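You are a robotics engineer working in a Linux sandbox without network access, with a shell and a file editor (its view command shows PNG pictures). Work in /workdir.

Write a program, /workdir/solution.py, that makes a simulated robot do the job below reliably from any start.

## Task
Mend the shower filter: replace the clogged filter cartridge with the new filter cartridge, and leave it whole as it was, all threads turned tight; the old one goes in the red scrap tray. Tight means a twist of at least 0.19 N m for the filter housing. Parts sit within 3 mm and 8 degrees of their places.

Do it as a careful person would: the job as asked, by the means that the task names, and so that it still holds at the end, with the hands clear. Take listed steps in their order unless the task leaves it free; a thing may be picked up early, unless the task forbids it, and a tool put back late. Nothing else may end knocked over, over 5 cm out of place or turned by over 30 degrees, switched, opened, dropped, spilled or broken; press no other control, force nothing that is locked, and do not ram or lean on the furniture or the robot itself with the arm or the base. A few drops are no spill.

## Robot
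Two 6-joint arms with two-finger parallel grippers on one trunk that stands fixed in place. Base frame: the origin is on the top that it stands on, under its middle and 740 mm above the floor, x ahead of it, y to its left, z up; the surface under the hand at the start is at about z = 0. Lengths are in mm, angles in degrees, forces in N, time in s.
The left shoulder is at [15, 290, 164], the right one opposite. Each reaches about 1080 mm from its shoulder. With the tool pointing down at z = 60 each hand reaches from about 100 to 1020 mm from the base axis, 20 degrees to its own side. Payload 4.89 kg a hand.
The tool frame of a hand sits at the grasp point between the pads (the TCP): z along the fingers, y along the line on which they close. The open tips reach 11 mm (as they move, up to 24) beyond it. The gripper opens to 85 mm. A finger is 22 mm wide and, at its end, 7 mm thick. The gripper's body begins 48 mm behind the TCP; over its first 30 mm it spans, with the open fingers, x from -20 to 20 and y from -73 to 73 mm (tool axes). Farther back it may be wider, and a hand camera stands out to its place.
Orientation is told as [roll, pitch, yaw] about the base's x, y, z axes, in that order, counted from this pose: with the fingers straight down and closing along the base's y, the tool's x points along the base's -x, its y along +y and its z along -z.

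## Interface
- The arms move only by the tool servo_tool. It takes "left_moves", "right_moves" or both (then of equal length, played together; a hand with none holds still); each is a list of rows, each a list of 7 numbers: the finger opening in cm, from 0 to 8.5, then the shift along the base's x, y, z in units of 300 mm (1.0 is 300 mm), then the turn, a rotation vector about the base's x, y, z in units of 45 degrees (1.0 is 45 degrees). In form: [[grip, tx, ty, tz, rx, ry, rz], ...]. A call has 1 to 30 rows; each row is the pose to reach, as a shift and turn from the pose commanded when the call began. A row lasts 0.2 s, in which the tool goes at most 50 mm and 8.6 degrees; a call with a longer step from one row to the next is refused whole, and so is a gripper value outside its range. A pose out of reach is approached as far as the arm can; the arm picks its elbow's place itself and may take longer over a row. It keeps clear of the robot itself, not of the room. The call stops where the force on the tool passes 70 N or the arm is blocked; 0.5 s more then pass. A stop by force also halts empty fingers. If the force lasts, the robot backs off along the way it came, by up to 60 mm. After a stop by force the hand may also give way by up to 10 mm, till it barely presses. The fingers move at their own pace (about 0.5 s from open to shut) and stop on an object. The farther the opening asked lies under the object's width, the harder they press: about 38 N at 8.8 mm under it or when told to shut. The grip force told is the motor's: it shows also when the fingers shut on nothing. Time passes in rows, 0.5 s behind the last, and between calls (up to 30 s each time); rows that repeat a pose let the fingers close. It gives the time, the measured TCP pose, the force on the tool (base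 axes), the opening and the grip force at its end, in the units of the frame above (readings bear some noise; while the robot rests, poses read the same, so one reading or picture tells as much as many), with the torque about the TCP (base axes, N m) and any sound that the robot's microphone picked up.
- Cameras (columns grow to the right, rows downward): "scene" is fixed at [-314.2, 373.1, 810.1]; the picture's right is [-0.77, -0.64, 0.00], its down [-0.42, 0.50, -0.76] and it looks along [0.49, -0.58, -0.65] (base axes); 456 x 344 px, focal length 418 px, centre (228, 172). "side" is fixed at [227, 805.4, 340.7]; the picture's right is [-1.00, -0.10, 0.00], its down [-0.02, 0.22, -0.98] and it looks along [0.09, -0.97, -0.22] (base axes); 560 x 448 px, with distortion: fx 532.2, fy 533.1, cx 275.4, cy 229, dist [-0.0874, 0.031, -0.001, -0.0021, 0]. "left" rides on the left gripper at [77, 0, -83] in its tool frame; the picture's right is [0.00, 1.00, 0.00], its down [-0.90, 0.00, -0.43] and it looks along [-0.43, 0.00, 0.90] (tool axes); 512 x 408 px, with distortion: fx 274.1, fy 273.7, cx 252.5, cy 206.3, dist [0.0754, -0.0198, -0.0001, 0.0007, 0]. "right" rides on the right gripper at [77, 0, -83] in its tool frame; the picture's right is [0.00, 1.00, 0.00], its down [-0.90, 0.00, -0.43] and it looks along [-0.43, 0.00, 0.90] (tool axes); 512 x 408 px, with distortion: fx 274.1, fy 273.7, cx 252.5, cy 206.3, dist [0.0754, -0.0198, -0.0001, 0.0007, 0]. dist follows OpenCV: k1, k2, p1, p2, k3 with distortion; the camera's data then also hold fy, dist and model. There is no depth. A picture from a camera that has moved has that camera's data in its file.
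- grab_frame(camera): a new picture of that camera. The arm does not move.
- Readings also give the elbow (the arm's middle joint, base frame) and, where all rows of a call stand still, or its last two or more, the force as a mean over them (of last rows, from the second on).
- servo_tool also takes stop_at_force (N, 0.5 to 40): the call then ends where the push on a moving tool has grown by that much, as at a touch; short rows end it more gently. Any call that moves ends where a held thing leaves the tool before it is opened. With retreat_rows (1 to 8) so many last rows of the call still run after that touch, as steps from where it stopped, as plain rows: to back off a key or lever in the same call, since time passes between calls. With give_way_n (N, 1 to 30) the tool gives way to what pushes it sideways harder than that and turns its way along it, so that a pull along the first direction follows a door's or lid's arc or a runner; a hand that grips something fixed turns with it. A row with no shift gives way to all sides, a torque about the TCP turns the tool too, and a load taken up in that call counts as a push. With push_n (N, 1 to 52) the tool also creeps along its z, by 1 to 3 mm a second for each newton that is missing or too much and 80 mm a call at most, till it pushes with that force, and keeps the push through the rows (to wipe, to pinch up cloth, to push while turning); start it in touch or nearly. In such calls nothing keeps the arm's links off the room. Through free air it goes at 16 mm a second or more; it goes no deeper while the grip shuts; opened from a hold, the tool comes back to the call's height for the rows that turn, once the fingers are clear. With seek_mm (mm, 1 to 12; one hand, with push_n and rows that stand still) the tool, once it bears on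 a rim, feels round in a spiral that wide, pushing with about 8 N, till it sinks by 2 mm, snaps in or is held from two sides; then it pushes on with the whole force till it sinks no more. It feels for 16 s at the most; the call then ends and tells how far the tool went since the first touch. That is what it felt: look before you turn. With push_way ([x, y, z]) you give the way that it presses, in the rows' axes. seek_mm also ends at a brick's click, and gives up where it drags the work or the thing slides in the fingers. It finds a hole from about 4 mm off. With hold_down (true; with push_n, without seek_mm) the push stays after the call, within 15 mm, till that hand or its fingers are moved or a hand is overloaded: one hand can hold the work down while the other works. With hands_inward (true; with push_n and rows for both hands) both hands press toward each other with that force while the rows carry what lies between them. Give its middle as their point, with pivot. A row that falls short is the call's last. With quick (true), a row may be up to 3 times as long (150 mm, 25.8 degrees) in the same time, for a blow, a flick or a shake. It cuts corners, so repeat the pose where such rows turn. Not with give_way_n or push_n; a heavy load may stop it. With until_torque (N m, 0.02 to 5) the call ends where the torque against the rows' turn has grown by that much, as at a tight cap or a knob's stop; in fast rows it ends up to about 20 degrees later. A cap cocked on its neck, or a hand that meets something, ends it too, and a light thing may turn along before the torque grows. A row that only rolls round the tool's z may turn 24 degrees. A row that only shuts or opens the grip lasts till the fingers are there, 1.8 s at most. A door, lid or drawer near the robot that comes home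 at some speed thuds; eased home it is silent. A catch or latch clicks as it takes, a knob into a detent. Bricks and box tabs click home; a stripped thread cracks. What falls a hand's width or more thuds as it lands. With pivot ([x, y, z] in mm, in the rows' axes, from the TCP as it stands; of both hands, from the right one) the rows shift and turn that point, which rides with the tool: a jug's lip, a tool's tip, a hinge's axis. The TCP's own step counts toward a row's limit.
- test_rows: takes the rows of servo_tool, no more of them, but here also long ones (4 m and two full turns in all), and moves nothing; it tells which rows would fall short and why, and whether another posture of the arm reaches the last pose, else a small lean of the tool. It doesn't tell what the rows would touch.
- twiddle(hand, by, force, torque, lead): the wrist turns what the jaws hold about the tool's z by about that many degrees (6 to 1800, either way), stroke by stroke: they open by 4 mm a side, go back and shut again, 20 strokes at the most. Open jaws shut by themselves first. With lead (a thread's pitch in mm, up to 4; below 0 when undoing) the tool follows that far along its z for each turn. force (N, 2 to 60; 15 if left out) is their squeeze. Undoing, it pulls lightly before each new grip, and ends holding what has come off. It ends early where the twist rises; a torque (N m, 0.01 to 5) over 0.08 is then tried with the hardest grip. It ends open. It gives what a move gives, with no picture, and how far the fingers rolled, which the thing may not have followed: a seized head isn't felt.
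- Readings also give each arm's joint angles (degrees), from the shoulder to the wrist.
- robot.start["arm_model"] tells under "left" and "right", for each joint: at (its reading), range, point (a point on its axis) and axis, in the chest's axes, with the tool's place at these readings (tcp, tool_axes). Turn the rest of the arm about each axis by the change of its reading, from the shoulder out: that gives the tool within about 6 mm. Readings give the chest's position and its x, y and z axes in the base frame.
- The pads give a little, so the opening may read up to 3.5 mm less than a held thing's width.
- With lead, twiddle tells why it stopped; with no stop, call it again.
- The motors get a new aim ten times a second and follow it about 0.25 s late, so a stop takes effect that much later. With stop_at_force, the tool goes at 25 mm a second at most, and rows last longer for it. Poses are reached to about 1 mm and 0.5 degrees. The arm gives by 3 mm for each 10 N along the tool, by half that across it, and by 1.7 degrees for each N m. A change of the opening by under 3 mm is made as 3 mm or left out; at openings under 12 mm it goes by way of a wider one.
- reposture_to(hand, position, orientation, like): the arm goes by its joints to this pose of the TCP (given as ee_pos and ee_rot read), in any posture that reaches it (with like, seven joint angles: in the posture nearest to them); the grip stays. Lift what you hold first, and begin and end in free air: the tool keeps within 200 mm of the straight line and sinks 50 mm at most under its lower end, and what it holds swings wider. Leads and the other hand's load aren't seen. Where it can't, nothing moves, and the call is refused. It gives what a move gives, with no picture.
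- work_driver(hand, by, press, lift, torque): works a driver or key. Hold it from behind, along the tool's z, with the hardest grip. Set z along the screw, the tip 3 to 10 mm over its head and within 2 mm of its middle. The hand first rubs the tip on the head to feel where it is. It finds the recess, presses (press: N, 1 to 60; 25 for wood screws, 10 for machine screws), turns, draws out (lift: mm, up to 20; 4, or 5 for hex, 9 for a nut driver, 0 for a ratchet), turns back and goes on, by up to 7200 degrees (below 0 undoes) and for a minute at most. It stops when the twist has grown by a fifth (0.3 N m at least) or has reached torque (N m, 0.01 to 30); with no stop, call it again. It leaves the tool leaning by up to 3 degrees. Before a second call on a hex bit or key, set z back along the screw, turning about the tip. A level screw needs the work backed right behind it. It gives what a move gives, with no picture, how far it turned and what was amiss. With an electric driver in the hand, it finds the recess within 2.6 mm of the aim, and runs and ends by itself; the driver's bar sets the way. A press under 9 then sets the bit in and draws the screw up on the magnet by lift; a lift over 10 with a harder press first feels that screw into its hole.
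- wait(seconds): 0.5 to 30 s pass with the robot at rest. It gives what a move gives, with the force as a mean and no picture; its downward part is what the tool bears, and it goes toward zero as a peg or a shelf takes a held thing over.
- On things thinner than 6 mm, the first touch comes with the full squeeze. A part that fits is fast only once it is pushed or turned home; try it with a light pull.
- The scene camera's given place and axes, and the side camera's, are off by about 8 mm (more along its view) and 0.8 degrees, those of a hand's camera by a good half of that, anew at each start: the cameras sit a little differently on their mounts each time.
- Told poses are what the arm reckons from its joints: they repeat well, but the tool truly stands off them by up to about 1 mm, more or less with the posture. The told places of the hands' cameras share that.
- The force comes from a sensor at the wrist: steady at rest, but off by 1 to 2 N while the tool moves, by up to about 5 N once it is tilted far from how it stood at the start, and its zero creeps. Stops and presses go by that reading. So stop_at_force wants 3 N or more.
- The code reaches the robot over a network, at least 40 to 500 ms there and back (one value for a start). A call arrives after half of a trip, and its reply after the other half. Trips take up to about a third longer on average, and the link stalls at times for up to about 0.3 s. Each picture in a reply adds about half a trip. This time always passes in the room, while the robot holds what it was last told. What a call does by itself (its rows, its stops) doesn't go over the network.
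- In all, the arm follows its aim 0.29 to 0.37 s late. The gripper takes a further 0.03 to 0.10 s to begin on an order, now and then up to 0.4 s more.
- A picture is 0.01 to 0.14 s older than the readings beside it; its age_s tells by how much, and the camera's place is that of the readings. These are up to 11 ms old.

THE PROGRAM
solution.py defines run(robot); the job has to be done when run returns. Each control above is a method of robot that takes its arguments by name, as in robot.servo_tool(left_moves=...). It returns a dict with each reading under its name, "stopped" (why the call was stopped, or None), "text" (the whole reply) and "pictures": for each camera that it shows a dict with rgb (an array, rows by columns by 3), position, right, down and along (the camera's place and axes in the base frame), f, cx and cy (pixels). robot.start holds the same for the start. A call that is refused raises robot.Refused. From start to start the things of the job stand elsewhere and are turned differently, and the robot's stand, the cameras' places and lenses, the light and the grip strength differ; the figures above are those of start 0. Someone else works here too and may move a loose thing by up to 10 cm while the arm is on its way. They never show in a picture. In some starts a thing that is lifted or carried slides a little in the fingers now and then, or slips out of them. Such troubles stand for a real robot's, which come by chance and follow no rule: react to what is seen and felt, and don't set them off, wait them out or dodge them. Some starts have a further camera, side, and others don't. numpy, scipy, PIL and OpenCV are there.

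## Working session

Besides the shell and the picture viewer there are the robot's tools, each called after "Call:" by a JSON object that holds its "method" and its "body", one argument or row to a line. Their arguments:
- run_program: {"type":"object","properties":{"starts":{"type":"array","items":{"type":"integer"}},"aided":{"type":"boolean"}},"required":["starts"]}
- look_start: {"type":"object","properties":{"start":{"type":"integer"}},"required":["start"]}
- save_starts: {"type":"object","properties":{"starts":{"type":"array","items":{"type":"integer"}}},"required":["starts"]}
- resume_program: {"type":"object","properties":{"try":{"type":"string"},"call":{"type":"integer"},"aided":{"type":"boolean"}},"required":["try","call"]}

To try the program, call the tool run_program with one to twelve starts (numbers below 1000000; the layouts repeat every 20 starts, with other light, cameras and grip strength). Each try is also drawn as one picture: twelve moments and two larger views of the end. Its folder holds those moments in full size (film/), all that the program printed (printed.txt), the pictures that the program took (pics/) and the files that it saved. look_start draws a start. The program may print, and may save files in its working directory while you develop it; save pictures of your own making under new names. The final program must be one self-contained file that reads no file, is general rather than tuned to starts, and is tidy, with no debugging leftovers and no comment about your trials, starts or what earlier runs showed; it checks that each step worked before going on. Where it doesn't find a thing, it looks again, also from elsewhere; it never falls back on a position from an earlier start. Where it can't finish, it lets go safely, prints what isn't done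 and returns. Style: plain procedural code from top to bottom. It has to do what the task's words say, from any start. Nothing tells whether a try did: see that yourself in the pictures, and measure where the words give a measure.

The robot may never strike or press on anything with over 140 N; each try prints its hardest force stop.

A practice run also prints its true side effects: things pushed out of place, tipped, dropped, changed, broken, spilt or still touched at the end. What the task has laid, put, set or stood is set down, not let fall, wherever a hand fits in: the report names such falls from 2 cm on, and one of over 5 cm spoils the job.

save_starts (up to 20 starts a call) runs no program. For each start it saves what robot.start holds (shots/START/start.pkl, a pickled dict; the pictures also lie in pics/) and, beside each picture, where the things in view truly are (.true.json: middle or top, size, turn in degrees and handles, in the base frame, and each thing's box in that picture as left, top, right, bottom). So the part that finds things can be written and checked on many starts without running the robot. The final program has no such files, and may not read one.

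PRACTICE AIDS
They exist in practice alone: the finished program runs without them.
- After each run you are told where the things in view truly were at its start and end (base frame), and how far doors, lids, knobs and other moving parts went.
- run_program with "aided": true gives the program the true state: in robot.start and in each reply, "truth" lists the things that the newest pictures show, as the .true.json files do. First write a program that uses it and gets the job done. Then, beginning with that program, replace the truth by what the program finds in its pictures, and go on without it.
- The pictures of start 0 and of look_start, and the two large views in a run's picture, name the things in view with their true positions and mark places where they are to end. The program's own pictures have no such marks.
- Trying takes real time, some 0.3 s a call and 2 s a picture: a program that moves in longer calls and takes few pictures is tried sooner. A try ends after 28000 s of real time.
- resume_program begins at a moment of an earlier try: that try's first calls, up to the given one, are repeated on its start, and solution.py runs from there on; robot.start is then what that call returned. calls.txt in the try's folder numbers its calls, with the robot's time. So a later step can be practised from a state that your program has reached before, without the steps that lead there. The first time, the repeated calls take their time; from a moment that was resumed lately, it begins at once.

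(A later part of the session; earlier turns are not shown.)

```bash
cd /workdir && wc -l dev/main.py && sed -n 1,420p dev/main.py
```

```text
1087 dev/main.py
"""Replaces the shower filter's cartridge, with the right arm and its hand camera.

Lengths are in mm and angles in degrees. A hand pose is [x, y, z, pitch, yaw], the jaws closing on a level line.
A round part's place is the middle of its foot followed by its axis; a flat thing's place is [x, y, heading].
"""
from types import SimpleNamespace

import cv2
import numpy as np
from scipy.optimize import least_squares
from scipy.spatial.transform import Rotation as Rot

HOUSING, CAP, OLD, NEW = 'housing', 'strainer cap', 'clogged cartridge', 'new cartridge'
BLOCK, TRAY, LEAFLET = 'filter block', 'scrap tray', 'leaflet'
FILTER, TABLE = 'filter', 'table'

# Heights count from the part's foot: grasp is the TCP's in a grip from above, waist is where a slanted grip holds,
# skin is where its colour is checked. seat is the height of the foot when the part is set on the filter.
# A ring is (radius, height, the end it shows from, whether it shows from the side); a wall is (radius, from, to).
# least is the score from which a thing counts as seen, and tilts are those at which a part can come to rest.
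CARTRIDGE = dict(
    radius=21, height=80, seat=50, grasp=76, waist=46, shut=32, open=66, skin=36, least=0.5,
    rings=[(6.9, 80, 1, 1), (20.8, 72, 1, 1), (20.8, 63, 0, 1), (20.8, 9, 0, 1), (21, 0.5, -1, 1)],
    walls=[(20.8, 0, 72), (6.9, 72, 80)], tilts=[0, 60, 75, 90, 105, 120])
PARTS = {
    CAP: dict(
        radius=21, height=13, seat=122, grasp=24, waist=6.5, shut=37, open=62, skin=9, least=0.5, colour='blue',
        rings=[(14.7, 13, 1, 0), (20.8, 11.3, 1, 1), (21, 0.5, -1, 1), (8.7, 0.3, -1, 0)],
        walls=[(21, 0, 12)], tilts=range(0, 181, 15)),
    OLD: dict(CARTRIDGE, colour='brown'),
    NEW: dict(CARTRIDGE, colour='grey'),
    HOUSING: dict(
        radius=29, height=96, seat=71, grasp=76, waist=58, shut=44, open=76, skin=7, least=0.33, colour='not red',
        rings=[(9.4, 96, 1, 0), (13.3, 96, 1, 1), (24.9, 80, 1, 1), (27.7, 77, 1, 1), (26.9, 15.2, 0, 1),
               (29.1, 13.5, 0, 1), (28.8, 0.3, -1, 1), (26, 0.5, -1, 0)],
        walls=[(28.9, 0, 14), (27.5, 16, 77)], tilts=CARTRIDGE['tilts']),
}
FLATS = {
    BLOCK: dict(colour='brown', solid=True, step=7, headings=np.arange(-90, 90, 10), least=0.35,
                corners=[(-45, -55, 22.7), (45, -55, 22.7), (45, 55, 22.7), (-45, 55, 22.7)]),
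    TRAY: dict(colour='red', solid=True, step=10, headings=np.arange(-90, 90, 10), least=0.35,
               corners=[(-74, -54, 30), (74, -54, 30), (74, 54, 30), (-74, 54, 30)]),
    LEAFLET: dict(colour='grey', solid=False, step=14, headings=np.arange(-60, 61, 4), least=0.2,
                  corners=[(0, -210, 0), (77, -210, 133), (77, 210, 133), (0, 210, 0)]),
}
LAYER = {OLD: 0, NEW: 0, CAP: 1, HOUSING: 2}
BLOCK_TOP, HEAD_TOP, HOUSING_HOME, THREAD_PITCH, TIGHT = 23, 74, 62, 3, 0.3
TRAY_FLOOR, TRAY_HALF = 4, (73, 53)

UP = np.array([0.0, 0.0, 1.0])
SIDE = {'left': 1, 'right': -1}
ARM_BASE, WRIST_OFFSET = np.array([60.0, 420.0]), 133
WORK_MIDDLE, WORK_RADIUS = np.array([330.0, 0.0]), 480
LOOKOUTS = np.array([[230, -170, 420, 0, 0], [230, 110, 420, 0, 0], [400, -30, 420, 0, 170], [280, 120, 420, 0, 90],
                     [330, 280, 420, 0, 0], [280, -120, 420, 0, -90], [380, -320, 420, 0, 0]], float)
HOVER, TRIES = 85, 12


class Stuck(Exception):
    pass


def unit(v):
    return v / np.maximum(np.linalg.norm(v, axis=-1, keepdims=True), 1e-9)


def level(heading):
    return np.stack([np.cos(np.radians(heading)), np.sin(np.radians(heading)), 0.0 * heading], -1)


def wrapped(angle):
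    return (angle + 180) % 360 - 180


def disc(centre, radius, step):
    line = np.arange(-(radius // step), radius // step + 1) * step
    grid = np.stack(np.meshgrid(line, line), -1).reshape(-1, 2)
    return grid[np.linalg.norm(grid, axis=1) <= radius] + centre[:2]


def combine(firsts, seconds):
    return np.c_[np.repeat(firsts, len(seconds), 0), np.tile(seconds, (len(firsts), 1))].astype(float)


# ---------------------------------------------------------------- moving

def here(job, hand='right'):
    """The hand's pose, its yaw counted on past 180 as far as the wrist is wound."""
    _, pitch, yaw = job.reading[hand + '_ee_rot']
    joints = job.reading[hand + '_joint angles']
    wound = SIDE[hand] * (joints[6] - joints[0])
    return np.r_[job.reading[hand + '_ee_pos'], pitch, wound + wrapped(yaw - wound)]


def tool_now(job, hand='right'):
    return Rot.from_euler('xyz', job.reading[hand + '_ee_rot'], degrees=True) * Rot.from_rotvec([0, np.pi, 0])


def tool_of(pose):
    return Rot.from_euler('yz', pose[..., 3:] + [180, 0], degrees=True)


def raised(pose, dz):
    return pose + [0, 0, dz, 0, 0]


def bearing(point, hand='right'):
    """The yaw that has the wrist in the middle of its range at this point."""
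    x, y = point[..., 0] - ARM_BASE[0], point[..., 1] - SIDE[hand] * ARM_BASE[1]
    return np.degrees(np.arctan2(y, x) + SIDE[hand] * np.arcsin(np.minimum(1, WRIST_OFFSET / np.hypot(x, y))))


def finger_reach(opening):
    return 24 - 13 * (opening / 85) ** 2.6


def split(start, goals, step, turn):
    poses = [start]
    for goal in goals:
        way = goal - poses[-1]
        count = int(np.ceil(max(1, np.linalg.norm(way[:3]) / step, np.linalg.norm(way[3:]) / turn)))
        poses += list(np.linspace(poses[-1], goal, count + 1)[1:])
    return np.array(poses[1:])


def rows_for(job, origin, tool, poses, hand='right'):
    rows, last = [], np.zeros(3)
    for pose in poses:
        turn = (tool_of(pose) * tool.inv()).as_rotvec(degrees=True)
        last = min(turn, turn - 360 * unit(turn), key=lambda v: np.linalg.norm(v - last))
        rows.append([job.grip[hand] / 10, *((pose[:3] - origin) / 300).tolist(), *(last / 45).tolist()])
    return {hand + '_moves': rows}


def move(job, *goals, step=45, hand='right', **options):
    """Goes through the poses; False if the move was stopped."""
    poses = split(here(job, hand), goals, step, 7.5)
    origin, tool = here(job, hand)[:3], tool_now(job, hand)
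    for first in range(0, len(poses), 30):
        batch = poses[first:first + 30]
        job.reading = job.robot.servo_tool(**rows_for(job, origin, tool, batch, hand), **options)
        if job.reading['stopped']:
            return False
        origin, tool = batch[-1, :3], tool_of(batch[-1])
    return True


def spin(job, degrees, count, **options):
    """Turns the hand about the vertical in so many rows; False if the turn was stopped."""
    rows = [[job.grip['right'] / 10, 0, 0, 0, 0, 0, float(degrees) * (i + 1) / count / 45] for i in range(count)]
    job.reading = job.robot.servo_tool(right_moves=rows, **options)
    return not job.reading['stopped']


def jaws(job, opening):
    job.grip['right'] = opening
    spin(job, 0, 1)


def gripping(job):
    return job.reading['right_grasp_force'] > 3 or job.reading['right_opening'] > job.grip['right'] + 3


def park_left_arm(job):
    """Swings the left arm out to its own side."""
    start = here(job, 'left')
    angle = bearing(start, 'left')
    out = np.sqrt(max(0, np.hypot(*(start[:2] - ARM_BASE)) ** 2 - WRIST_OFFSET ** 2))
    way = [np.r_[start[:2], max(start[2], 400), 0, start[4]]]
    for t in np.linspace(0, 1, 13)[1:]:
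        swing = angle + (120 - angle) * t
        place = level(swing) * (out + (400 - out) * min(1, 3 * t)) + level(swing - 90) * WRIST_OFFSET
        way.append(np.r_[ARM_BASE + place[:2], 400, 0, start[4] + (120 - start[4]) * t])
    if not move(job, *way, hand='left'):
        raise Stuck('the left arm was stopped on its way to the side')


# ---------------------------------------------------------------- keeping clear

def seen_from(place, points):
    """Points in the axes of a flat thing."""
    offset = points[..., :2] - place[:2]
    return offset @ level(place[2])[:2], offset @ level(place[2] + 90)[:2]


def outside(place, half, points):
    """How far points lie outside a rectangle on the table; below zero inside."""
    x, y = np.abs(seen_from(place, points))
    x, y = x - half[0], y - half[1]
    return np.hypot(np.maximum(x, 0), np.maximum(y, 0)) + np.minimum(np.maximum(x, y), 0)


def gaps(job, points, skip=()):
    """The distance from each point to the nearest known thing."""
    z = points[..., 2]
    posts = [((0, 0), 70, 130), (ARM_BASE, 80, 150), (ARM_BASE * [1, -1], 80, 150)]
    prisms = [(np.linalg.norm(points[..., :2] - at, axis=-1) - radius, z - top) for at, radius, top in posts]
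    for name, place in job.places.items():
        if name in skip:
            continue
        if name == BLOCK:
            prisms.append((outside(place, (45, 72), points), z - BLOCK_TOP))
            prisms.append((np.linalg.norm(points[..., :2] - place[:2], axis=-1) - 34, z - HEAD_TOP))
        elif name == TRAY:
            prisms.append((np.abs(outside(place, TRAY_HALF, points)) - 3, z - 30))
        elif name == LEAFLET:
            x, y = seen_from(place, points)
            prisms.append((np.abs(y) - 210, np.max([0.5 * z - 0.87 * x, x - 193, z - 265], 0)))
        else:
            along = (points - place[:3]) @ place[3:]
            across = np.linalg.norm(points - place[:3] - along[..., None] * place[3:], axis=-1)
            prisms.append((across - PARTS[name]['radius'], np.maximum(-along, along - PARTS[name]['height'])))
    return np.min([np.hypot(np.maximum(a, 0), np.maximum(b, 0)) + np.minimum(np.maximum(a, b), 0)
                   for a, b in prisms], 0)


def hand_balls(poses, opening):
    """Middles and radii of balls that cover the fingers, the hand and the forearm's end at each pose."""
    half = opening / 2
    finger = [(6, half + 3.5, 13, 7.5), (-6, half + 3.5, 13, 7.5), (0, half + 6, -6, 13), (0, half / 2 + 32, -35, 18),
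              (0, 52, -63, 22)]
    body = [(0, 0, -95, 45), (85, 0, -93, 32), (0, 0, -160, 45), (0, 0, -215, 50), (0, 0, -280, 90)]
    balls = np.array([(x, side * y, z, r) for x, y, z, r in finger for side in (1, -1)] + body)
    axes = tool_of(poses).as_matrix().transpose(0, 2, 1)
    wrist = poses[:, None, :3] - 242 * axes[:, 2:]
    aside = level(bearing(wrist) - 90)
    forearm = wrist + 100 * unit(np.cross(axes[:, 2:], aside)) + aside * np.c_[[0, 65, 130]]
    return np.concatenate([poses[:, None, :3] + balls[:, :3] @ axes, forearm], 1), np.r_[balls[:, 3], 62, 62, 62]


def choose(job, poses, costs, openings, skip):
    """The index of the cheapest pose that has room at all openings and that the arm reaches from above, or None."""
    room = np.inf
    for middles, radii in (hand_balls(poses, opening) for opening in openings):
        room = np.minimum(room, (gaps(job, middles, skip) - radii).min(1))
        room = np.minimum(room, (middles[..., 2] - radii)[:, 6:].min(1) + 10)
    costs = costs - np.minimum(room, 30) + 0.02 * np.abs(poses[:, 4] - here(job)[4])
    for i in [i for i in np.argsort(costs) if room[i] > 1][:80]:
        way = split(here(job), [*crossing(job, here(job), raised(poses[i], HOVER)), poses[i]], 150, 60)
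        if job.robot.test_rows(**rows_for(job, here(job)[:3], tool_now(job), way))['text'].startswith('every row'):
            return i
    return None


def crossing(job, start, goal):
    """The two ends of the lowest straight path from above the start to above the goal that clears everything."""
    for z in range(100, 500, 10):
        ends = [np.r_[pose[:2], max(pose[2], z), pose[3:]] for pose in (start, goal)]
        poses = split(ends[0], ends, 20, 15)
        middles, radii = hand_balls(poses, job.grip['right'])
        if job.hold:
            part = PARTS[job.hold.name]
            feet, axes = np.split(np.array([held_place(pose, job.hold.lie) for pose in poses])[:, None], 2, -1)
            middles = np.concatenate([middles, feet + axes * [[[10], [part['height'] - 10]]]], 1)
            radii = np.r_[radii, part['radius'], part['radius']]
        if (np.minimum(gaps(job, middles), middles[..., 2] - PARTS[HOUSING]['height']) - radii).min() > 3:
            break
    return ends


def travel_over(job, goal):
    """Rises and crosses to above the goal."""
    up, over = crossing(job, here(job), goal)
    return move(job, up, step=20 if job.hold else 45) and move(job, over, step=30 if job.hold else 45)


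def travel(job, goal):
    return travel_over(job, goal) and move(job, goal)


# ---------------------------------------------------------------- pictures

def look(job):
    """A picture of the hand camera, free of distortion and in shares of the table's colour."""
    job.reading = job.robot.wait(seconds=0.5)
    picture = job.robot.grab_frame(camera='right')['pictures']['right']
    rgb = picture['rgb'].astype(np.float32)
    if job.table_colour is None:
        job.table_colour = np.median(rgb[:len(rgb) * 3 // 5].reshape(-1, 3), 0)
    focal, centre = np.array([picture['f'], picture.get('fy', picture['f'])]), np.array([picture['cx'], picture['cy']])
    lens = np.r_[np.c_[np.diag(focal), centre], [UP]]
    maps = cv2.initUndistortRectifyMap(lens, np.array(picture.get('dist', [0] * 5), float), None, lens,
                                       rgb.shape[1::-1], cv2.CV_32FC1)
    img = cv2.remap(rgb / job.table_colour, *maps, cv2.INTER_CUBIC, borderMode=cv2.BORDER_REPLICATE)
    view = aimed(dict(img=np.maximum(img, 0.01), focal=focal, centre=centre,
                      told_eye=np.array(picture['position'], float),
                      told_axes=np.array([picture['right'], picture['down'], picture['along']], float).T), job.mount)
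    view['free'] = without_fingers(job, view, cv2.remap(np.ones_like(rgb[..., 0]), *maps, cv2.INTER_NEAREST))
    return view


def look_closely(job, point, heights):
    """Four views of a point from all round."""
    views = []
    for yaw, z in zip(bearing(point) + np.array([135, 45, -45, -135]), heights):
        pose = np.r_[point[:2] + 45 * level(yaw)[:2], z, 0, yaw]
        if travel_over(job, pose):
            move(job, crossing(job, pose, pose)[1])
        views.append(look(job))
    return views


def aimed(view, mount):
    """The view with its camera shifted and turned on its mount."""
    return dict(view, eye=view['told_eye'] + view['told_axes'] @ mount[:3],
                axes=view['told_axes'] @ Rot.from_rotvec(mount[3:6], degrees=True).as_matrix())


def pixels(view, points):
    local = (points - view['eye']) @ view['axes']
    return view['centre'] + view['focal'] * local[..., :2] / np.maximum(local[..., 2:], 1)


def sample(img, uv):
    grid = uv.reshape(-1, uv.shape[-2], 2).astype(np.float32)
    return cv2.remap(img, grid, None, cv2.INTER_LINEAR).reshape(uv.shape[:-1] + img.shape[2:])


def without_fingers(job, view, mask):
    half, tip = job.reading['right_opening'] / 2, finger_reach(job.reading['right_opening'])
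    for side in (1, -1):
        for piece in ([(12, half, tip + 1), (12, half + 9, tip + 1), (12, half, -18), (14, half + 14, -18)],
                      [(14, half + 2, -18), (16, half + 20, -20), (18, 74, -42), (18, 74, -60), (18, half / 2, -60)]):
            corners = [(front * x, side * y, z) for x, y, z in piece for front in (1, -1)]
            uv = pixels(view, here(job)[:3] + tool_now(job).apply(corners))
            cv2.fillConvexPoly(mask, cv2.convexHull(np.round(uv).astype(np.int32)), 0)
    return cv2.erode(mask, np.ones((3, 3)), borderValue=0)


def colour_mask(view, colour):
    r, g, b = cv2.split(cv2.GaussianBlur(view['img'], (0, 0), 1))
    warm, yellow = (r - b) / (r + b), (g - b) / (r + b)
    red = (warm > 0.25) & (yellow < 0.2 * warm)
    masks = {'red': red, 'not red': ~red, 'blue': warm < -0.18, 'grey': np.abs(warm) < 0.14,
             'brown': (warm > 0.17) & (yellow > 0.25 * warm)}
    return masks[colour].astype(np.float32)


def edge_field(view, name, blur):
    """Edge normals, about 1 long on a clear edge: pointing into a flat thing, at twice their angle for a part."""
    if name in PARTS or name == LEAFLET:
        img = 2 * np.sqrt(view['img'])
    else:
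        img = colour_mask(view, FLATS[name]['colour'])
    img = cv2.GaussianBlur(img, (0, 0), blur)
    gx, gy = (np.atleast_3d(cv2.Sobel(img, cv2.CV_32F, *way)) * (blur + 0.5) / 8 for way in ((1, 0), (0, 1)))
    xx, yy, xy = (gx * gx).mean(2), (gy * gy).mean(2), (gx * gy).mean(2)
    if name in PARTS:
        return np.dstack([xx - yy, 2 * xy]) / (xx + yy + 0.018 ** 2)[..., None]
    return np.dstack([gx.mean(2), gy.mean(2)]) / np.sqrt(xx + yy + 0.08 ** 2)[..., None]


def blur_for(view, point, mm):
    return max(0.7, mm * view['focal'][0] / np.linalg.norm(view['eye'] - point))


# ---------------------------------------------------------------- outlines

def round_outline(part, places, eye):
    """Points on the edges that the eye sees, the piece of edge that each stands for, and points for the colour."""
    foot, axis = places[:, None, :3], unit(places[:, None, 3:])
    above = ((eye - foot) * axis).sum(-1, keepdims=True)
    near = eye - foot - above * axis
    graze = np.minimum(part['radius'] / np.linalg.norm(near, axis=-1, keepdims=True), 1)
    near = unit(near)
    side = np.cross(axis, near)
    points, pieces = [], []
    for radius, height, end, wall in part['rings']:
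        count = int(radius * 0.6) + 8
        span = np.where(end * (above - height) > 0, np.pi, wall * np.arccos(graze))
        turn = span * ((2 * np.arange(count)[:, None] + 1) / count - 1)
        points.append(foot + height * axis + radius * (np.cos(turn) * near + np.sin(turn) * side))
        pieces.append((np.cos(turn) * side - np.sin(turn) * near) * 2 * radius * span / count)
    for radius, low, high in part['walls']:
        count = int((high - low) / 9) + 2
        heights = low + (high - low) * (np.arange(count)[:, None] + 0.5) / count
        for flank in (side, -side):
            points.append(foot + heights * axis + radius * (graze * near + np.sqrt(1 - graze ** 2) * flank))
            pieces.append(np.repeat(axis * (graze < 1) * (high - low) / count, count, 1))
    turn = np.linspace(0, 2 * np.pi, 10, endpoint=False)[:, None]
    skin = foot + part['skin'] * axis + 0.85 * part['radius'] * (np.cos(turn) * near + np.sin(turn) * side)
    return np.concatenate(points, 1), np.concatenate(pieces, 1), skin


def flat_outline(flat, places, eye):
    """As round_outline; where a solid thing shows a wall, its outline runs along that wall's foot."""
    corners = np.array(flat['corners'], float)
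    sides = np.roll(corners, -1, 0) - corners
    rim = (corners[:, None] + sides[:, None] * np.linspace(0.08, 0.92, 16)[:, None]).reshape(-1, 3)
    turn = Rot.from_rotvec(places[:, 2:] * UP, degrees=True).as_matrix().transpose(0, 2, 1)
    shift = places[:, None] * [1, 1, 0]
    points, pieces = rim @ turn + shift, np.repeat(sides / 16, 16, 0) @ turn
    if flat['solid']:
        points[..., 2] *= np.cross(pieces, eye - points)[..., 2] > 0
    return points, pieces, (0.88 * rim[::3] + 0.12 * corners.mean(0)) @ turn + shift


def trace(view, name, places):
    """The outline in the picture for each place: points, normals, lengths of their pieces, and colour points."""
    outline, shape = (round_outline, PARTS[name]) if name in PARTS else (flat_outline, FLATS[name])
    points, pieces, skin = outline(shape, places, view['eye'])
    uv = pixels(view, points)
    along = (pixels(view, points + 0.01 * pieces) - uv) * 100
    return uv, unit(along[..., ::-1] * [1, -1]), np.linalg.norm(along, axis=-1), pixels(view, skin)


def scores(views, name, places, mm):
    """How well, up to 1, the thing at each place fits the views that show it best, give or take mm."""
    result = np.zeros((len(views), len(places)))
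    middle = places.mean(0)[:3] * [1, 1, name in PARTS]
    for row, view in zip(result, views):
        colour = colour_mask(view, {**PARTS, **FLATS}[name]['colour']) * view['free']
        field = edge_field(view, name, blur_for(view, middle, mm))
        for first in range(0, len(places), 2000):
            uv, normal, length, skin = trace(view, name, places[first:first + 2000])
            if name in PARTS:
                normal = np.stack([normal[..., 0] ** 2 - normal[..., 1] ** 2, 2 * normal.prod(-1)], -1)
            seen = length * sample(view['free'], uv)
            edges = ((sample(field, uv) * normal).sum(-1) * seen).sum(1) / np.maximum(seen.sum(1), 0.7 * length.sum(1))
            coloured = (sample(colour, skin).sum(1) + 0.1) / (sample(view['free'], skin).sum(1) + 0.2)
```

```bash
cd /workdir && sed -n 420,800p dev/main.py
```

```text
            coloured = (sample(colour, skin).sum(1) + 0.1) / (sample(view['free'], skin).sum(1) + 0.2)
            row[first:first + 2000] = edges * np.minimum(coloured / 0.6, 1)
    return np.sort(result, 0)[-2 if name in PARTS else -3:].mean(0)


def nearest_edges(view, name, place, reach):
    """The edge point nearest to each outline point, with the outline's normal scaled by how clear that edge is."""
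    uv, normal, length, _ = (a[0] for a in trace(view, name, place[None]))
    offsets = np.arange(-reach - 1, reach + 1.1, 0.5)
    profile = sample(cv2.GaussianBlur(view['img'], (0, 0), 0.7), uv[:, None] + offsets[:, None] * normal[:, None])
    slope = (profile[:, 4:] - profile[:, :-4]) / 2
    slope = np.linalg.norm(slope, axis=-1) if name in PARTS else np.maximum(slope[..., 0] - slope[..., 2], 0)
    offsets = offsets[2:-2]
    best = np.clip(np.argmax(slope * (1 - 0.5 * (offsets / reach) ** 2), 1), 1, len(offsets) - 2)
    before, peak, after = (slope[np.arange(len(uv)), best + k] for k in (-1, 0, 1))
    fine = np.clip(0.25 * (before - after) / np.minimum(before - 2 * peak + after, -1e-6), -0.5, 0.5)
    weight = peak ** 2 / (peak ** 2 + 0.03 ** 2) * (peak >= 0.9 * np.maximum(before, after))
    weight *= sample(view['free'], uv) * np.minimum(length / 4, 1)
    return uv + (offsets[best] + fine)[:, None] * normal, normal * np.sqrt(weight)[:, None]


def misses(view, name, place, edges, normals):
    return ((trace(view, name, place[None])[0][0] - edges) * normals).sum(1)


def fit(views, name, place, ways):
    """Shifts a part's place along the ways, each as long as it is likely, till its outline lies on the edges."""
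    x = np.zeros(len(ways))
    for mm in (2.5, 1.5, 1, 1):
        found = [(view, nearest_edges(view, name, place + x @ ways, max(2, blur_for(view, place[:3], mm))))
                 for view in views]
        x = least_squares(lambda x: np.concatenate([misses(v, name, place + x @ ways, *e) for v, e in found] + [x]),
                          x, loss='soft_l1', f_scale=0.4, max_nfev=8).x
    place = place + x @ ways
    return np.r_[place[:3], unit(place[3:])]


def best_match(views, name, places, ways, mm):
    """Fits the part from the most promising of the places; gives the best place and its score."""
    rough, starts = scores(views, name, places, mm), []
    for i in np.argsort(-rough)[:400]:
        apart = all(np.linalg.norm((places[i] - other) * [1, 1, 1, 20, 20, 20]) > 4 * mm for other in starts)
        if not starts or (apart and len(starts) < 3 and rough[i] > 0.7 * rough.max()):
            starts.append(places[i])
    fitted = np.array([fit(views, name, place, ways) for place in starts])
    fine = scores(views, name, fitted, 0.5)
    return fitted[fine.argmax()], fine.max()


# ---------------------------------------------------------------- finding things

SLIDES = np.diag([10, 10, 0, 0, 0, 0.0])[:2]
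ANY_WAY = np.diag([10, 10, 4, 0.1, 0.1, 0.1])


def on_filter(job, name):
    place = job.places.get(name)
    return place is not None and place[2] > 40 and np.linalg.norm(place[:2] - job.places[BLOCK][:2]) < 16


def floor_under(job, points):
    if TRAY not in job.places:
        return np.zeros(points.shape[:-1])
    return TRAY_FLOOR * (outside(job.places[TRAY], TRAY_HALF, points) < 0)


def middle_of(name, place):
    return place[:3] + place[3:] * PARTS[name]['height'] / 2


def flipped(name, places):
    """The places with the part's ends swapped, its body staying where it is."""
    return np.c_[places[:, :3] + 0.9 * PARTS[name]['height'] * places[:, 3:], -places[:, 3:]]


def find_flat(views, name, centre=WORK_MIDDLE, radius=WORK_RADIUS, headings=None):
    flat = FLATS[name]
    spots = disc(centre, radius, flat['step'])
    if flat['solid']:
        near = [sample(cv2.dilate(colour_mask(v, flat['colour']), np.ones((41, 41))),
                       pixels(v, combine(spots, [[25]]))) for v in views]
        spots = np.r_[spots[np.sum(near, 0) > min(len(views), 2) - 0.5], [centre[:2]]]
    places = combine(spots, np.c_[flat['headings'] if headings is None else headings])
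    place = places[scores(views, name, places, flat['step'] / 2).argmax()]
    places = combine(disc(place, flat['step'] * 1.2, flat['step'] / 4), np.c_[place[2] + np.arange(-7, 8)])
    fine = scores(views, name, places, flat['step'] / 4)
    return places[fine.argmax()] if fine.max() > flat['least'] else None


def without_known(job, view):
    """The view with all known things blanked out."""
    rows, columns = view['free'].shape
    uv = np.dstack(np.meshgrid(np.arange(1.5, columns, 4), np.arange(1.5, rows, 4)))
    rays = np.dstack([(uv - view['centre']) / view['focal'], np.ones(uv.shape[:2])]) @ view['axes'].T
    rays /= np.minimum(rays[..., 2:], -0.1)
    clear = np.all([gaps(job, view['eye'] + rays * (z - view['eye'][2])) > 4 for z in range(0, 270, 9)], 0)
    return dict(view, free=view['free'] * cv2.resize(clear.astype(np.float32), (columns, rows)))


def busy_spots(job, views, name):
    """The spots where two views show the most sharp edges next to the part's colour."""
    spots = combine(disc(WORK_MIDDLE, WORK_RADIUS, 5), [[PARTS[name]['radius']]])
    spots = spots[(gaps(job, spots) > 5) & (np.abs(spots[:, 0] - WORK_MIDDLE[0]) < 325)]
    busy = []
    for view in views:
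        detail = cv2.GaussianBlur(view['img'], (0, 0), 1) / cv2.GaussianBlur(view['img'], (0, 0), 2.5)
        sharp = (np.abs(detail - 1).mean(2) > 0.025) * cv2.erode(view['free'], np.ones((7, 7)))
        sharp *= cv2.dilate(colour_mask(view, PARTS[name]['colour']), np.ones((5, 5)))
        busy.append(sample(cv2.GaussianBlur(sharp, (0, 0), 14), pixels(view, spots)))
    busy = np.sort(busy, 0)[-2]
    return spots[busy > np.clip(0.6 * busy.max(), 0.015, 0.11), :2]


def resting_places(job, name, spots, tilts):
    """The part's places over the spots at each tilt and heading, its lowest point on the floor."""
    part, lies = PARTS[name], []
    for tilt in np.radians(tilts):
        low = min(height * np.cos(tilt) - radius * np.sin(tilt) for radius, height, _, _ in part['rings'])
        for heading in np.linspace(0, 360, int(30 * np.sin(tilt)) + 1, endpoint=False):
            axis = np.sin(tilt) * level(heading) + np.cos(tilt) * UP
            lies.append(np.r_[-axis[:2] * part['height'] / 2, -low, axis])
    places = (np.pad(np.c_[spots, floor_under(job, spots)], ((0, 0), (0, 3)))[:, None] + lies).reshape(-1, 6)
    core = places[:, :3] + places[:, 3:] * part['height'] * np.array([0.25, 0.45, 0.65])[:, None, None]
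    return places[gaps(job, core).min(0) > part['radius'] - 18]


def loose_match(views, name, places):
    """As best_match for rough places: the most promising ones are shaken ever more finely first."""
    if not len(places):
        return None, 0
    half, dice = PARTS[name]['height'] / 2, np.random.default_rng(0)
    places = places[np.argsort(-scores(views, name, places, 1.5))]
    for keep, count, mm in ((400, 30, 1.5), (80, 40, 1), (20, 60, 0.6)):
        best = places[:10]
        places = np.r_[places[:keep], flipped(name, best[(name == CAP) | (np.abs(best[:, 5]) < 0.6)])]
        feet, axes = np.split(places[:, None], 2, -1)
        shifts, tips = dice.normal(0, 1.3 * mm, (2, len(feet), count, 3)) * (np.arange(count)[:, None] > 0)
        tipped = unit(axes + tips / max(half, 20))
        shaken = np.dstack([feet + (axes - tipped) * half + shifts * [1, 1, 0.5], tipped])
        fits = scores(views, name, shaken.reshape(-1, 6), mm).reshape(-1, count)
        places = shaken[np.arange(len(fits)), fits.argmax(1)][np.argsort(-fits.max(1))]
    return best_match(views, name, places, ANY_WAY, 0.5)


def came_to_rest(job, name, place):
    """The place, set square about the part's upper half if it is nearly so, and on its floor if it is nearly there."""
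    if abs(place[5]) < 0.985:
        return place
    height, axis = PARTS[name]['height'], UP * np.sign(place[5])
    foot = place[:3] + (place[3:] - axis) * 0.75 * height
    over_floor = min(foot[2], foot[2] + axis[2] * height) - floor_under(job, foot)
    return np.r_[foot - UP * over_floor * (abs(over_floor) < 5), axis]


def perches(job, name):
    """The part's upright places on the filter: on the block, on the head's rim and, if that is free, on its seat."""
    levels = [(80, BLOCK_TOP)]
    if not any(on_filter(job, other) for other in PARTS if LAYER[other] >= LAYER[name]):
        levels.append((24, HEAD_TOP))
        if name != HOUSING or CAP not in job.places:
            levels += [(6, PARTS[name]['seat'] + dz) for dz in range(-9, 27, 3)]
    return np.concatenate([combine(disc(job.places[BLOCK], radius, 3), [np.r_[z, UP]]) for radius, z in levels])


def search(job, views, name, checked):
    """Looks for a part on the filter, then among the things not yet known, and from close by if in doubt."""
    part = PARTS[name]
    place, score = best_match(views, name, perches(job, name), ANY_WAY / 4, 1.5)
    if score < 0.56:
        views = [without_known(job, view) for view in views]
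        spots = busy_spots(job, views, name)
        for middle in checked:
            spots = spots[np.linalg.norm(spots - middle[:2], axis=1) > 30]
        tilts = [tilt for tilt in part['tilts'] if tilt % 90 == 0]
        place, score = loose_match(views, name, resting_places(job, name, spots, tilts))
        if score > 0.15 and (score < 0.6 or abs(place[5]) < 0.995):
            middle = middle_of(name, place)
            checked.append(middle)
            views = [without_known(job, view) for view in look_closely(job, middle, [200] * 4)]
            place, score = loose_match(views, name, resting_places(job, name, disc(middle, 45, 5), part['tilts']))
    if score > part['least']:
        job.places[name] = came_to_rest(job, name, place)
    return name in job.places


def still_there(job, view, name, mm, within):
    """The part's place, if the best match round about lies within so far of where it was last seen."""
    place = job.places[name]
    found, score = best_match([view], name, combine(disc(place, 35, 1.5 * mm), [place[2:]]), SLIDES, mm)
    return found if score > PARTS[name]['least'] and np.linalg.norm(found - place) < within else None


def covered(job, name):
    return on_filter(job, name) and any(on_filter(job, other) for other in PARTS if LAYER[other] > LAYER[name])


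def find_again(job, views, name):
    """Looks for a flat thing round its last place and, given enough views, everywhere; False if it isn't seen."""
    last = job.places.get(name)
    place = None if last is None else find_flat(views, name, last, 115, last[2] + np.arange(-32, 33, 8))
    if place is None and len(views) > 2:
        place = find_flat(views, name)
    if place is not None:
        job.places[name] = place
    return place is not None


def look_round(job, views=()):
    """Brings the places of the tray and of all uncovered parts up to date, from as many lookouts as it takes."""
    views, found, checked = list(views), {job.hold.name} if job.hold else set(), {name: [] for name in PARTS}
    while True:
        if len(views) > 1:
            if TRAY not in found and find_again(job, views, TRAY):
                found.add(TRAY)
            for name in [n for n in PARTS if n in job.places and n not in found and not covered(job, n)]:
                if any(still_there(job, view, name, 1.5, 6) is not None for view in views):
                    found.add(name)
                elif len(views) > 2:
                    del job.places[name]
        if len(views) > 2:
            for name in [n for n in PARTS if n not in job.places and n not in found]:
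                if search(job, views, name, checked[name]):
                    found.add(name)
        if len(views) == len(LOOKOUTS) or (TRAY in found and all(n in found or covered(job, n) for n in PARTS)):
            return
        travel(job, LOOKOUTS[len(views)])
        views.append(look(job))


def calibrate(job, views, near_views):
    """Finds how the camera sits on its mount, and the filter's axis, from the block's top and the housing's rims."""
    guess = np.r_[np.zeros(6), job.places[BLOCK]]
    spread = np.r_[5, 5, 9, 0.5, 0.5, 0.5, 30, 30, 10]
    x = np.r_[job.mount, job.places[BLOCK]]

    def place_of(name, x):
        return x[6:] if name == BLOCK else np.r_[x[6:8], HOUSING_HOME, UP]

    for reach in (6, 4, 2.5, 2.5) if near_views else (12, 7, 4, 2.5):
        found = []
        for view, name in [(v, BLOCK) for v in views + near_views] + [(v, HOUSING) for v in near_views]:
            view = aimed(view, x)
            edges, normals = nearest_edges(view, name, place_of(name, x), reach)
            if name == BLOCK:
                rim, brown = flat_outline(FLATS[BLOCK], x[None, 6:], view['eye'])[0][0], colour_mask(view, 'brown')
                sight = rim + (view['eye'] - rim) * np.linspace(0, 125, 14)[:, None, None] / view['eye'][2]
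                clear = (rim[:, 2] > 0) & (np.linalg.norm(sight[..., :2] - x[6:8], axis=-1).min(0) > 33)
                clear &= sample(brown, edges + 3 * unit(normals)) > sample(brown, edges - 3 * unit(normals)) + 0.5
                normals = normals * clear[:, None]
            found.append((view, name, edges, normals))
        x = least_squares(lambda x: np.concatenate([misses(aimed(v, x), n, place_of(n, x), *e) for v, n, *e in found]
                                                   + [0.3 * (x - guess) / spread]),
                          x, loss='soft_l1', f_scale=0.3, x_scale=spread, max_nfev=30).x
    job.mount, job.places[BLOCK], job.places[HOUSING] = x[:6], x[6:], place_of(HOUSING, x)
    if scores([aimed(v, x) for v in near_views or views], HOUSING, job.places[HOUSING][None], 1.5)[0] < 0.35:
        raise Stuck('the housing was not seen on the filter block')


def survey(job):
    """Finds the filter, trains the camera on it, and finds the other things."""
    views = []
    move(job, np.r_[here(job)[:2], LOOKOUTS[0, 2], here(job)[3:]])
    while len(views) < len(LOOKOUTS) and not (BLOCK in job.places and LEAFLET in job.places):
        move(job, LOOKOUTS[len(views)])
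        views.append(look(job))
        for name in (BLOCK, LEAFLET):
            if name not in job.places:
                find_again(job, views, name)
    if BLOCK not in job.places:
        raise Stuck('the filter was not found')
    block = job.places[BLOCK]
    above = look_closely(job, block, (320, 230, 320, 230))
    calibrate(job, views + above, [])
    near = []
    if not reach_round_housing(job, bearing(block) + 30):
        raise Stuck('the hand was stopped on its way to the housing')
    for turn in (0, -180):
        spin(job, turn, 1 - turn // 20)
        near.append(look(job))
    calibrate(job, views + above, near)
    for name in (OLD, CAP):
        job.places[name] = np.r_[job.places[BLOCK][:2], PARTS[name]['seat'], UP]
    views = [aimed(view, job.mount) for view in views]
    find_again(job, views, LEAFLET)
    look_round(job, views)


# ---------------------------------------------------------------- taking and putting

def lie_in_hand(pose, place):
    """A part's foot along the tool's x and z, and its axis's lean about the closing line against the tool."""
    foot = tool_of(pose).inv().apply(place[:3] - pose[:3])
    return np.array([foot[0], foot[2], np.degrees(np.arctan2(place[3:] @ level(pose[4]), place[5])) - pose[3]])


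def held_place(pose, lie):
    lean = np.radians(pose[3] + lie[2])
    return np.r_[pose[:3] + tool_of(pose).apply([lie[0], 0, lie[1]]), np.sin(lean) * level(pose[4]) + np.cos(lean) * UP]


def off_the_floor(pose, floor, opening):
    """The pose, raised if need be so that the fingertips stay over the floor."""
    pitch = np.radians(pose[3])
    tips = pose[2] - finger_reach(opening) * np.cos(pitch) - 11 * abs(np.sin(pitch))
    return raised(pose, max(0, floor + 2 - tips))


def plan_grasp(job, name):
    """The hand's pose and opening, and its pitch for setting the part down, upright if there is room; or None."""
    part, place = PARTS[name], job.places[name]
    foot, axis = place[:3], place[3:]
    yaws = np.arange(0, 360, 15)
    if np.hypot(*axis[:2]) > 0.1:
        yaws = np.degrees(np.arctan2(axis[1], axis[0])) + np.array([0, 180])
    options = []
    for yaw in bearing(foot) + wrapped(yaws - bearing(foot)):
        lean = np.degrees(np.arctan2(axis @ level(yaw), axis[2]))
        for last_lean, slant in combine(np.c_[[0, 90, -90]], np.c_[[0, 30, -35, 45, 60, 75]]):
            turn = wrapped(lean - last_lean)
            pose = np.r_[foot + part['grasp'] * axis, turn + slant, yaw]
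            if slant or abs(lean) > 25:
                pose[:3] = foot + part['waist'] * axis - 12 * tool_of(pose).apply(UP)
            if -36 < pose[3] < 61 and abs(yaw - bearing(foot)) < 176 and (name == CAP or abs(lean - pose[3]) < 140):
                pose = off_the_floor(pose, floor_under(job, foot), 2 * part['radius'])
                options.append(np.r_[pose, slant, abs(slant) + 2 * abs(turn if name == OLD else last_lean)])
    options = np.reshape(options, (-1, 7))
    skip = [name] + [other for other in PARTS if on_filter(job, name) and on_filter(job, other)]
    for opening in (part['open'], 2 * part['radius'] + 8) if len(options) else ():
        best = choose(job, options[:, :5], options[:, 6], (opening, 2 * part['radius']), skip)
        if best is not None:
            return options[best, :5], opening, options[best, 5]
    return None


def roll_clear(job, name):
    """Rolls a lying part under the fingertips towards its roomier side; False if it can't be rolled."""
    radius, place = PARTS[name]['radius'], job.places[name]
    middle = middle_of(name, place)
    headings = np.degrees(np.arctan2(place[4], place[3])) + np.array([90, -90])
    room = gaps(job, middle + 40 * level(headings), [name])
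    way = np.r_[level(headings[room.argmax()]), 0, 0]
    poses = combine([middle + (radius + finger_reach(30)) * UP],
                    np.c_[[0, 0], bearing(middle) + wrapped(headings - bearing(middle))]) - 8 * way
    best = choose(job, poses, 0, [30], [name]) if abs(place[5]) < 0.5 and room.max() > radius + 5 else None
    if best is None:
        return False
    jaws(job, 30)
    for pose in (poses[best], poses[best] + 16 * way):
        if travel(job, raised(pose, 15)) and abs(lower(job, pose)) < 4:
            move(job, here(job) + 32 * way, step=4, push_n=5)
    return True


def make_room(job, name):
    """Rolls a part that the hand can't get round into the open, or sets its nearest loose neighbour aside."""
    if roll_clear(job, name):
        return
    middle = middle_of(name, job.places[name])
    loose = {other: np.linalg.norm(middle_of(other, job.places[other]) - middle)
             for other in PARTS if other != name and other in job.places and not on_filter(job, other)}
    for other in sorted(loose, key=loose.get):
        if loose[other] < 130 and plan_grasp(job, other):
            take(job, other)
            set_down_anywhere(job)
            return
    raise Stuck(f'the hand has no way to grip the {name}')


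def take(job, name):
    """Grips the part, looking on the way whether it is still there."""
    if name == HOUSING and on_filter(job, name) and job.places[name][2] < PARTS[name]['seat'] + 3:
        return unscrew(job)
    plan = plan_grasp(job, name)
    if plan is None:
        make_room(job, name)
        return False
    pose, opening, pitch = plan
    jaws(job, opening)
    if not travel(job, raised(pose, HOVER)):
        return False
    for _ in range(2):
```

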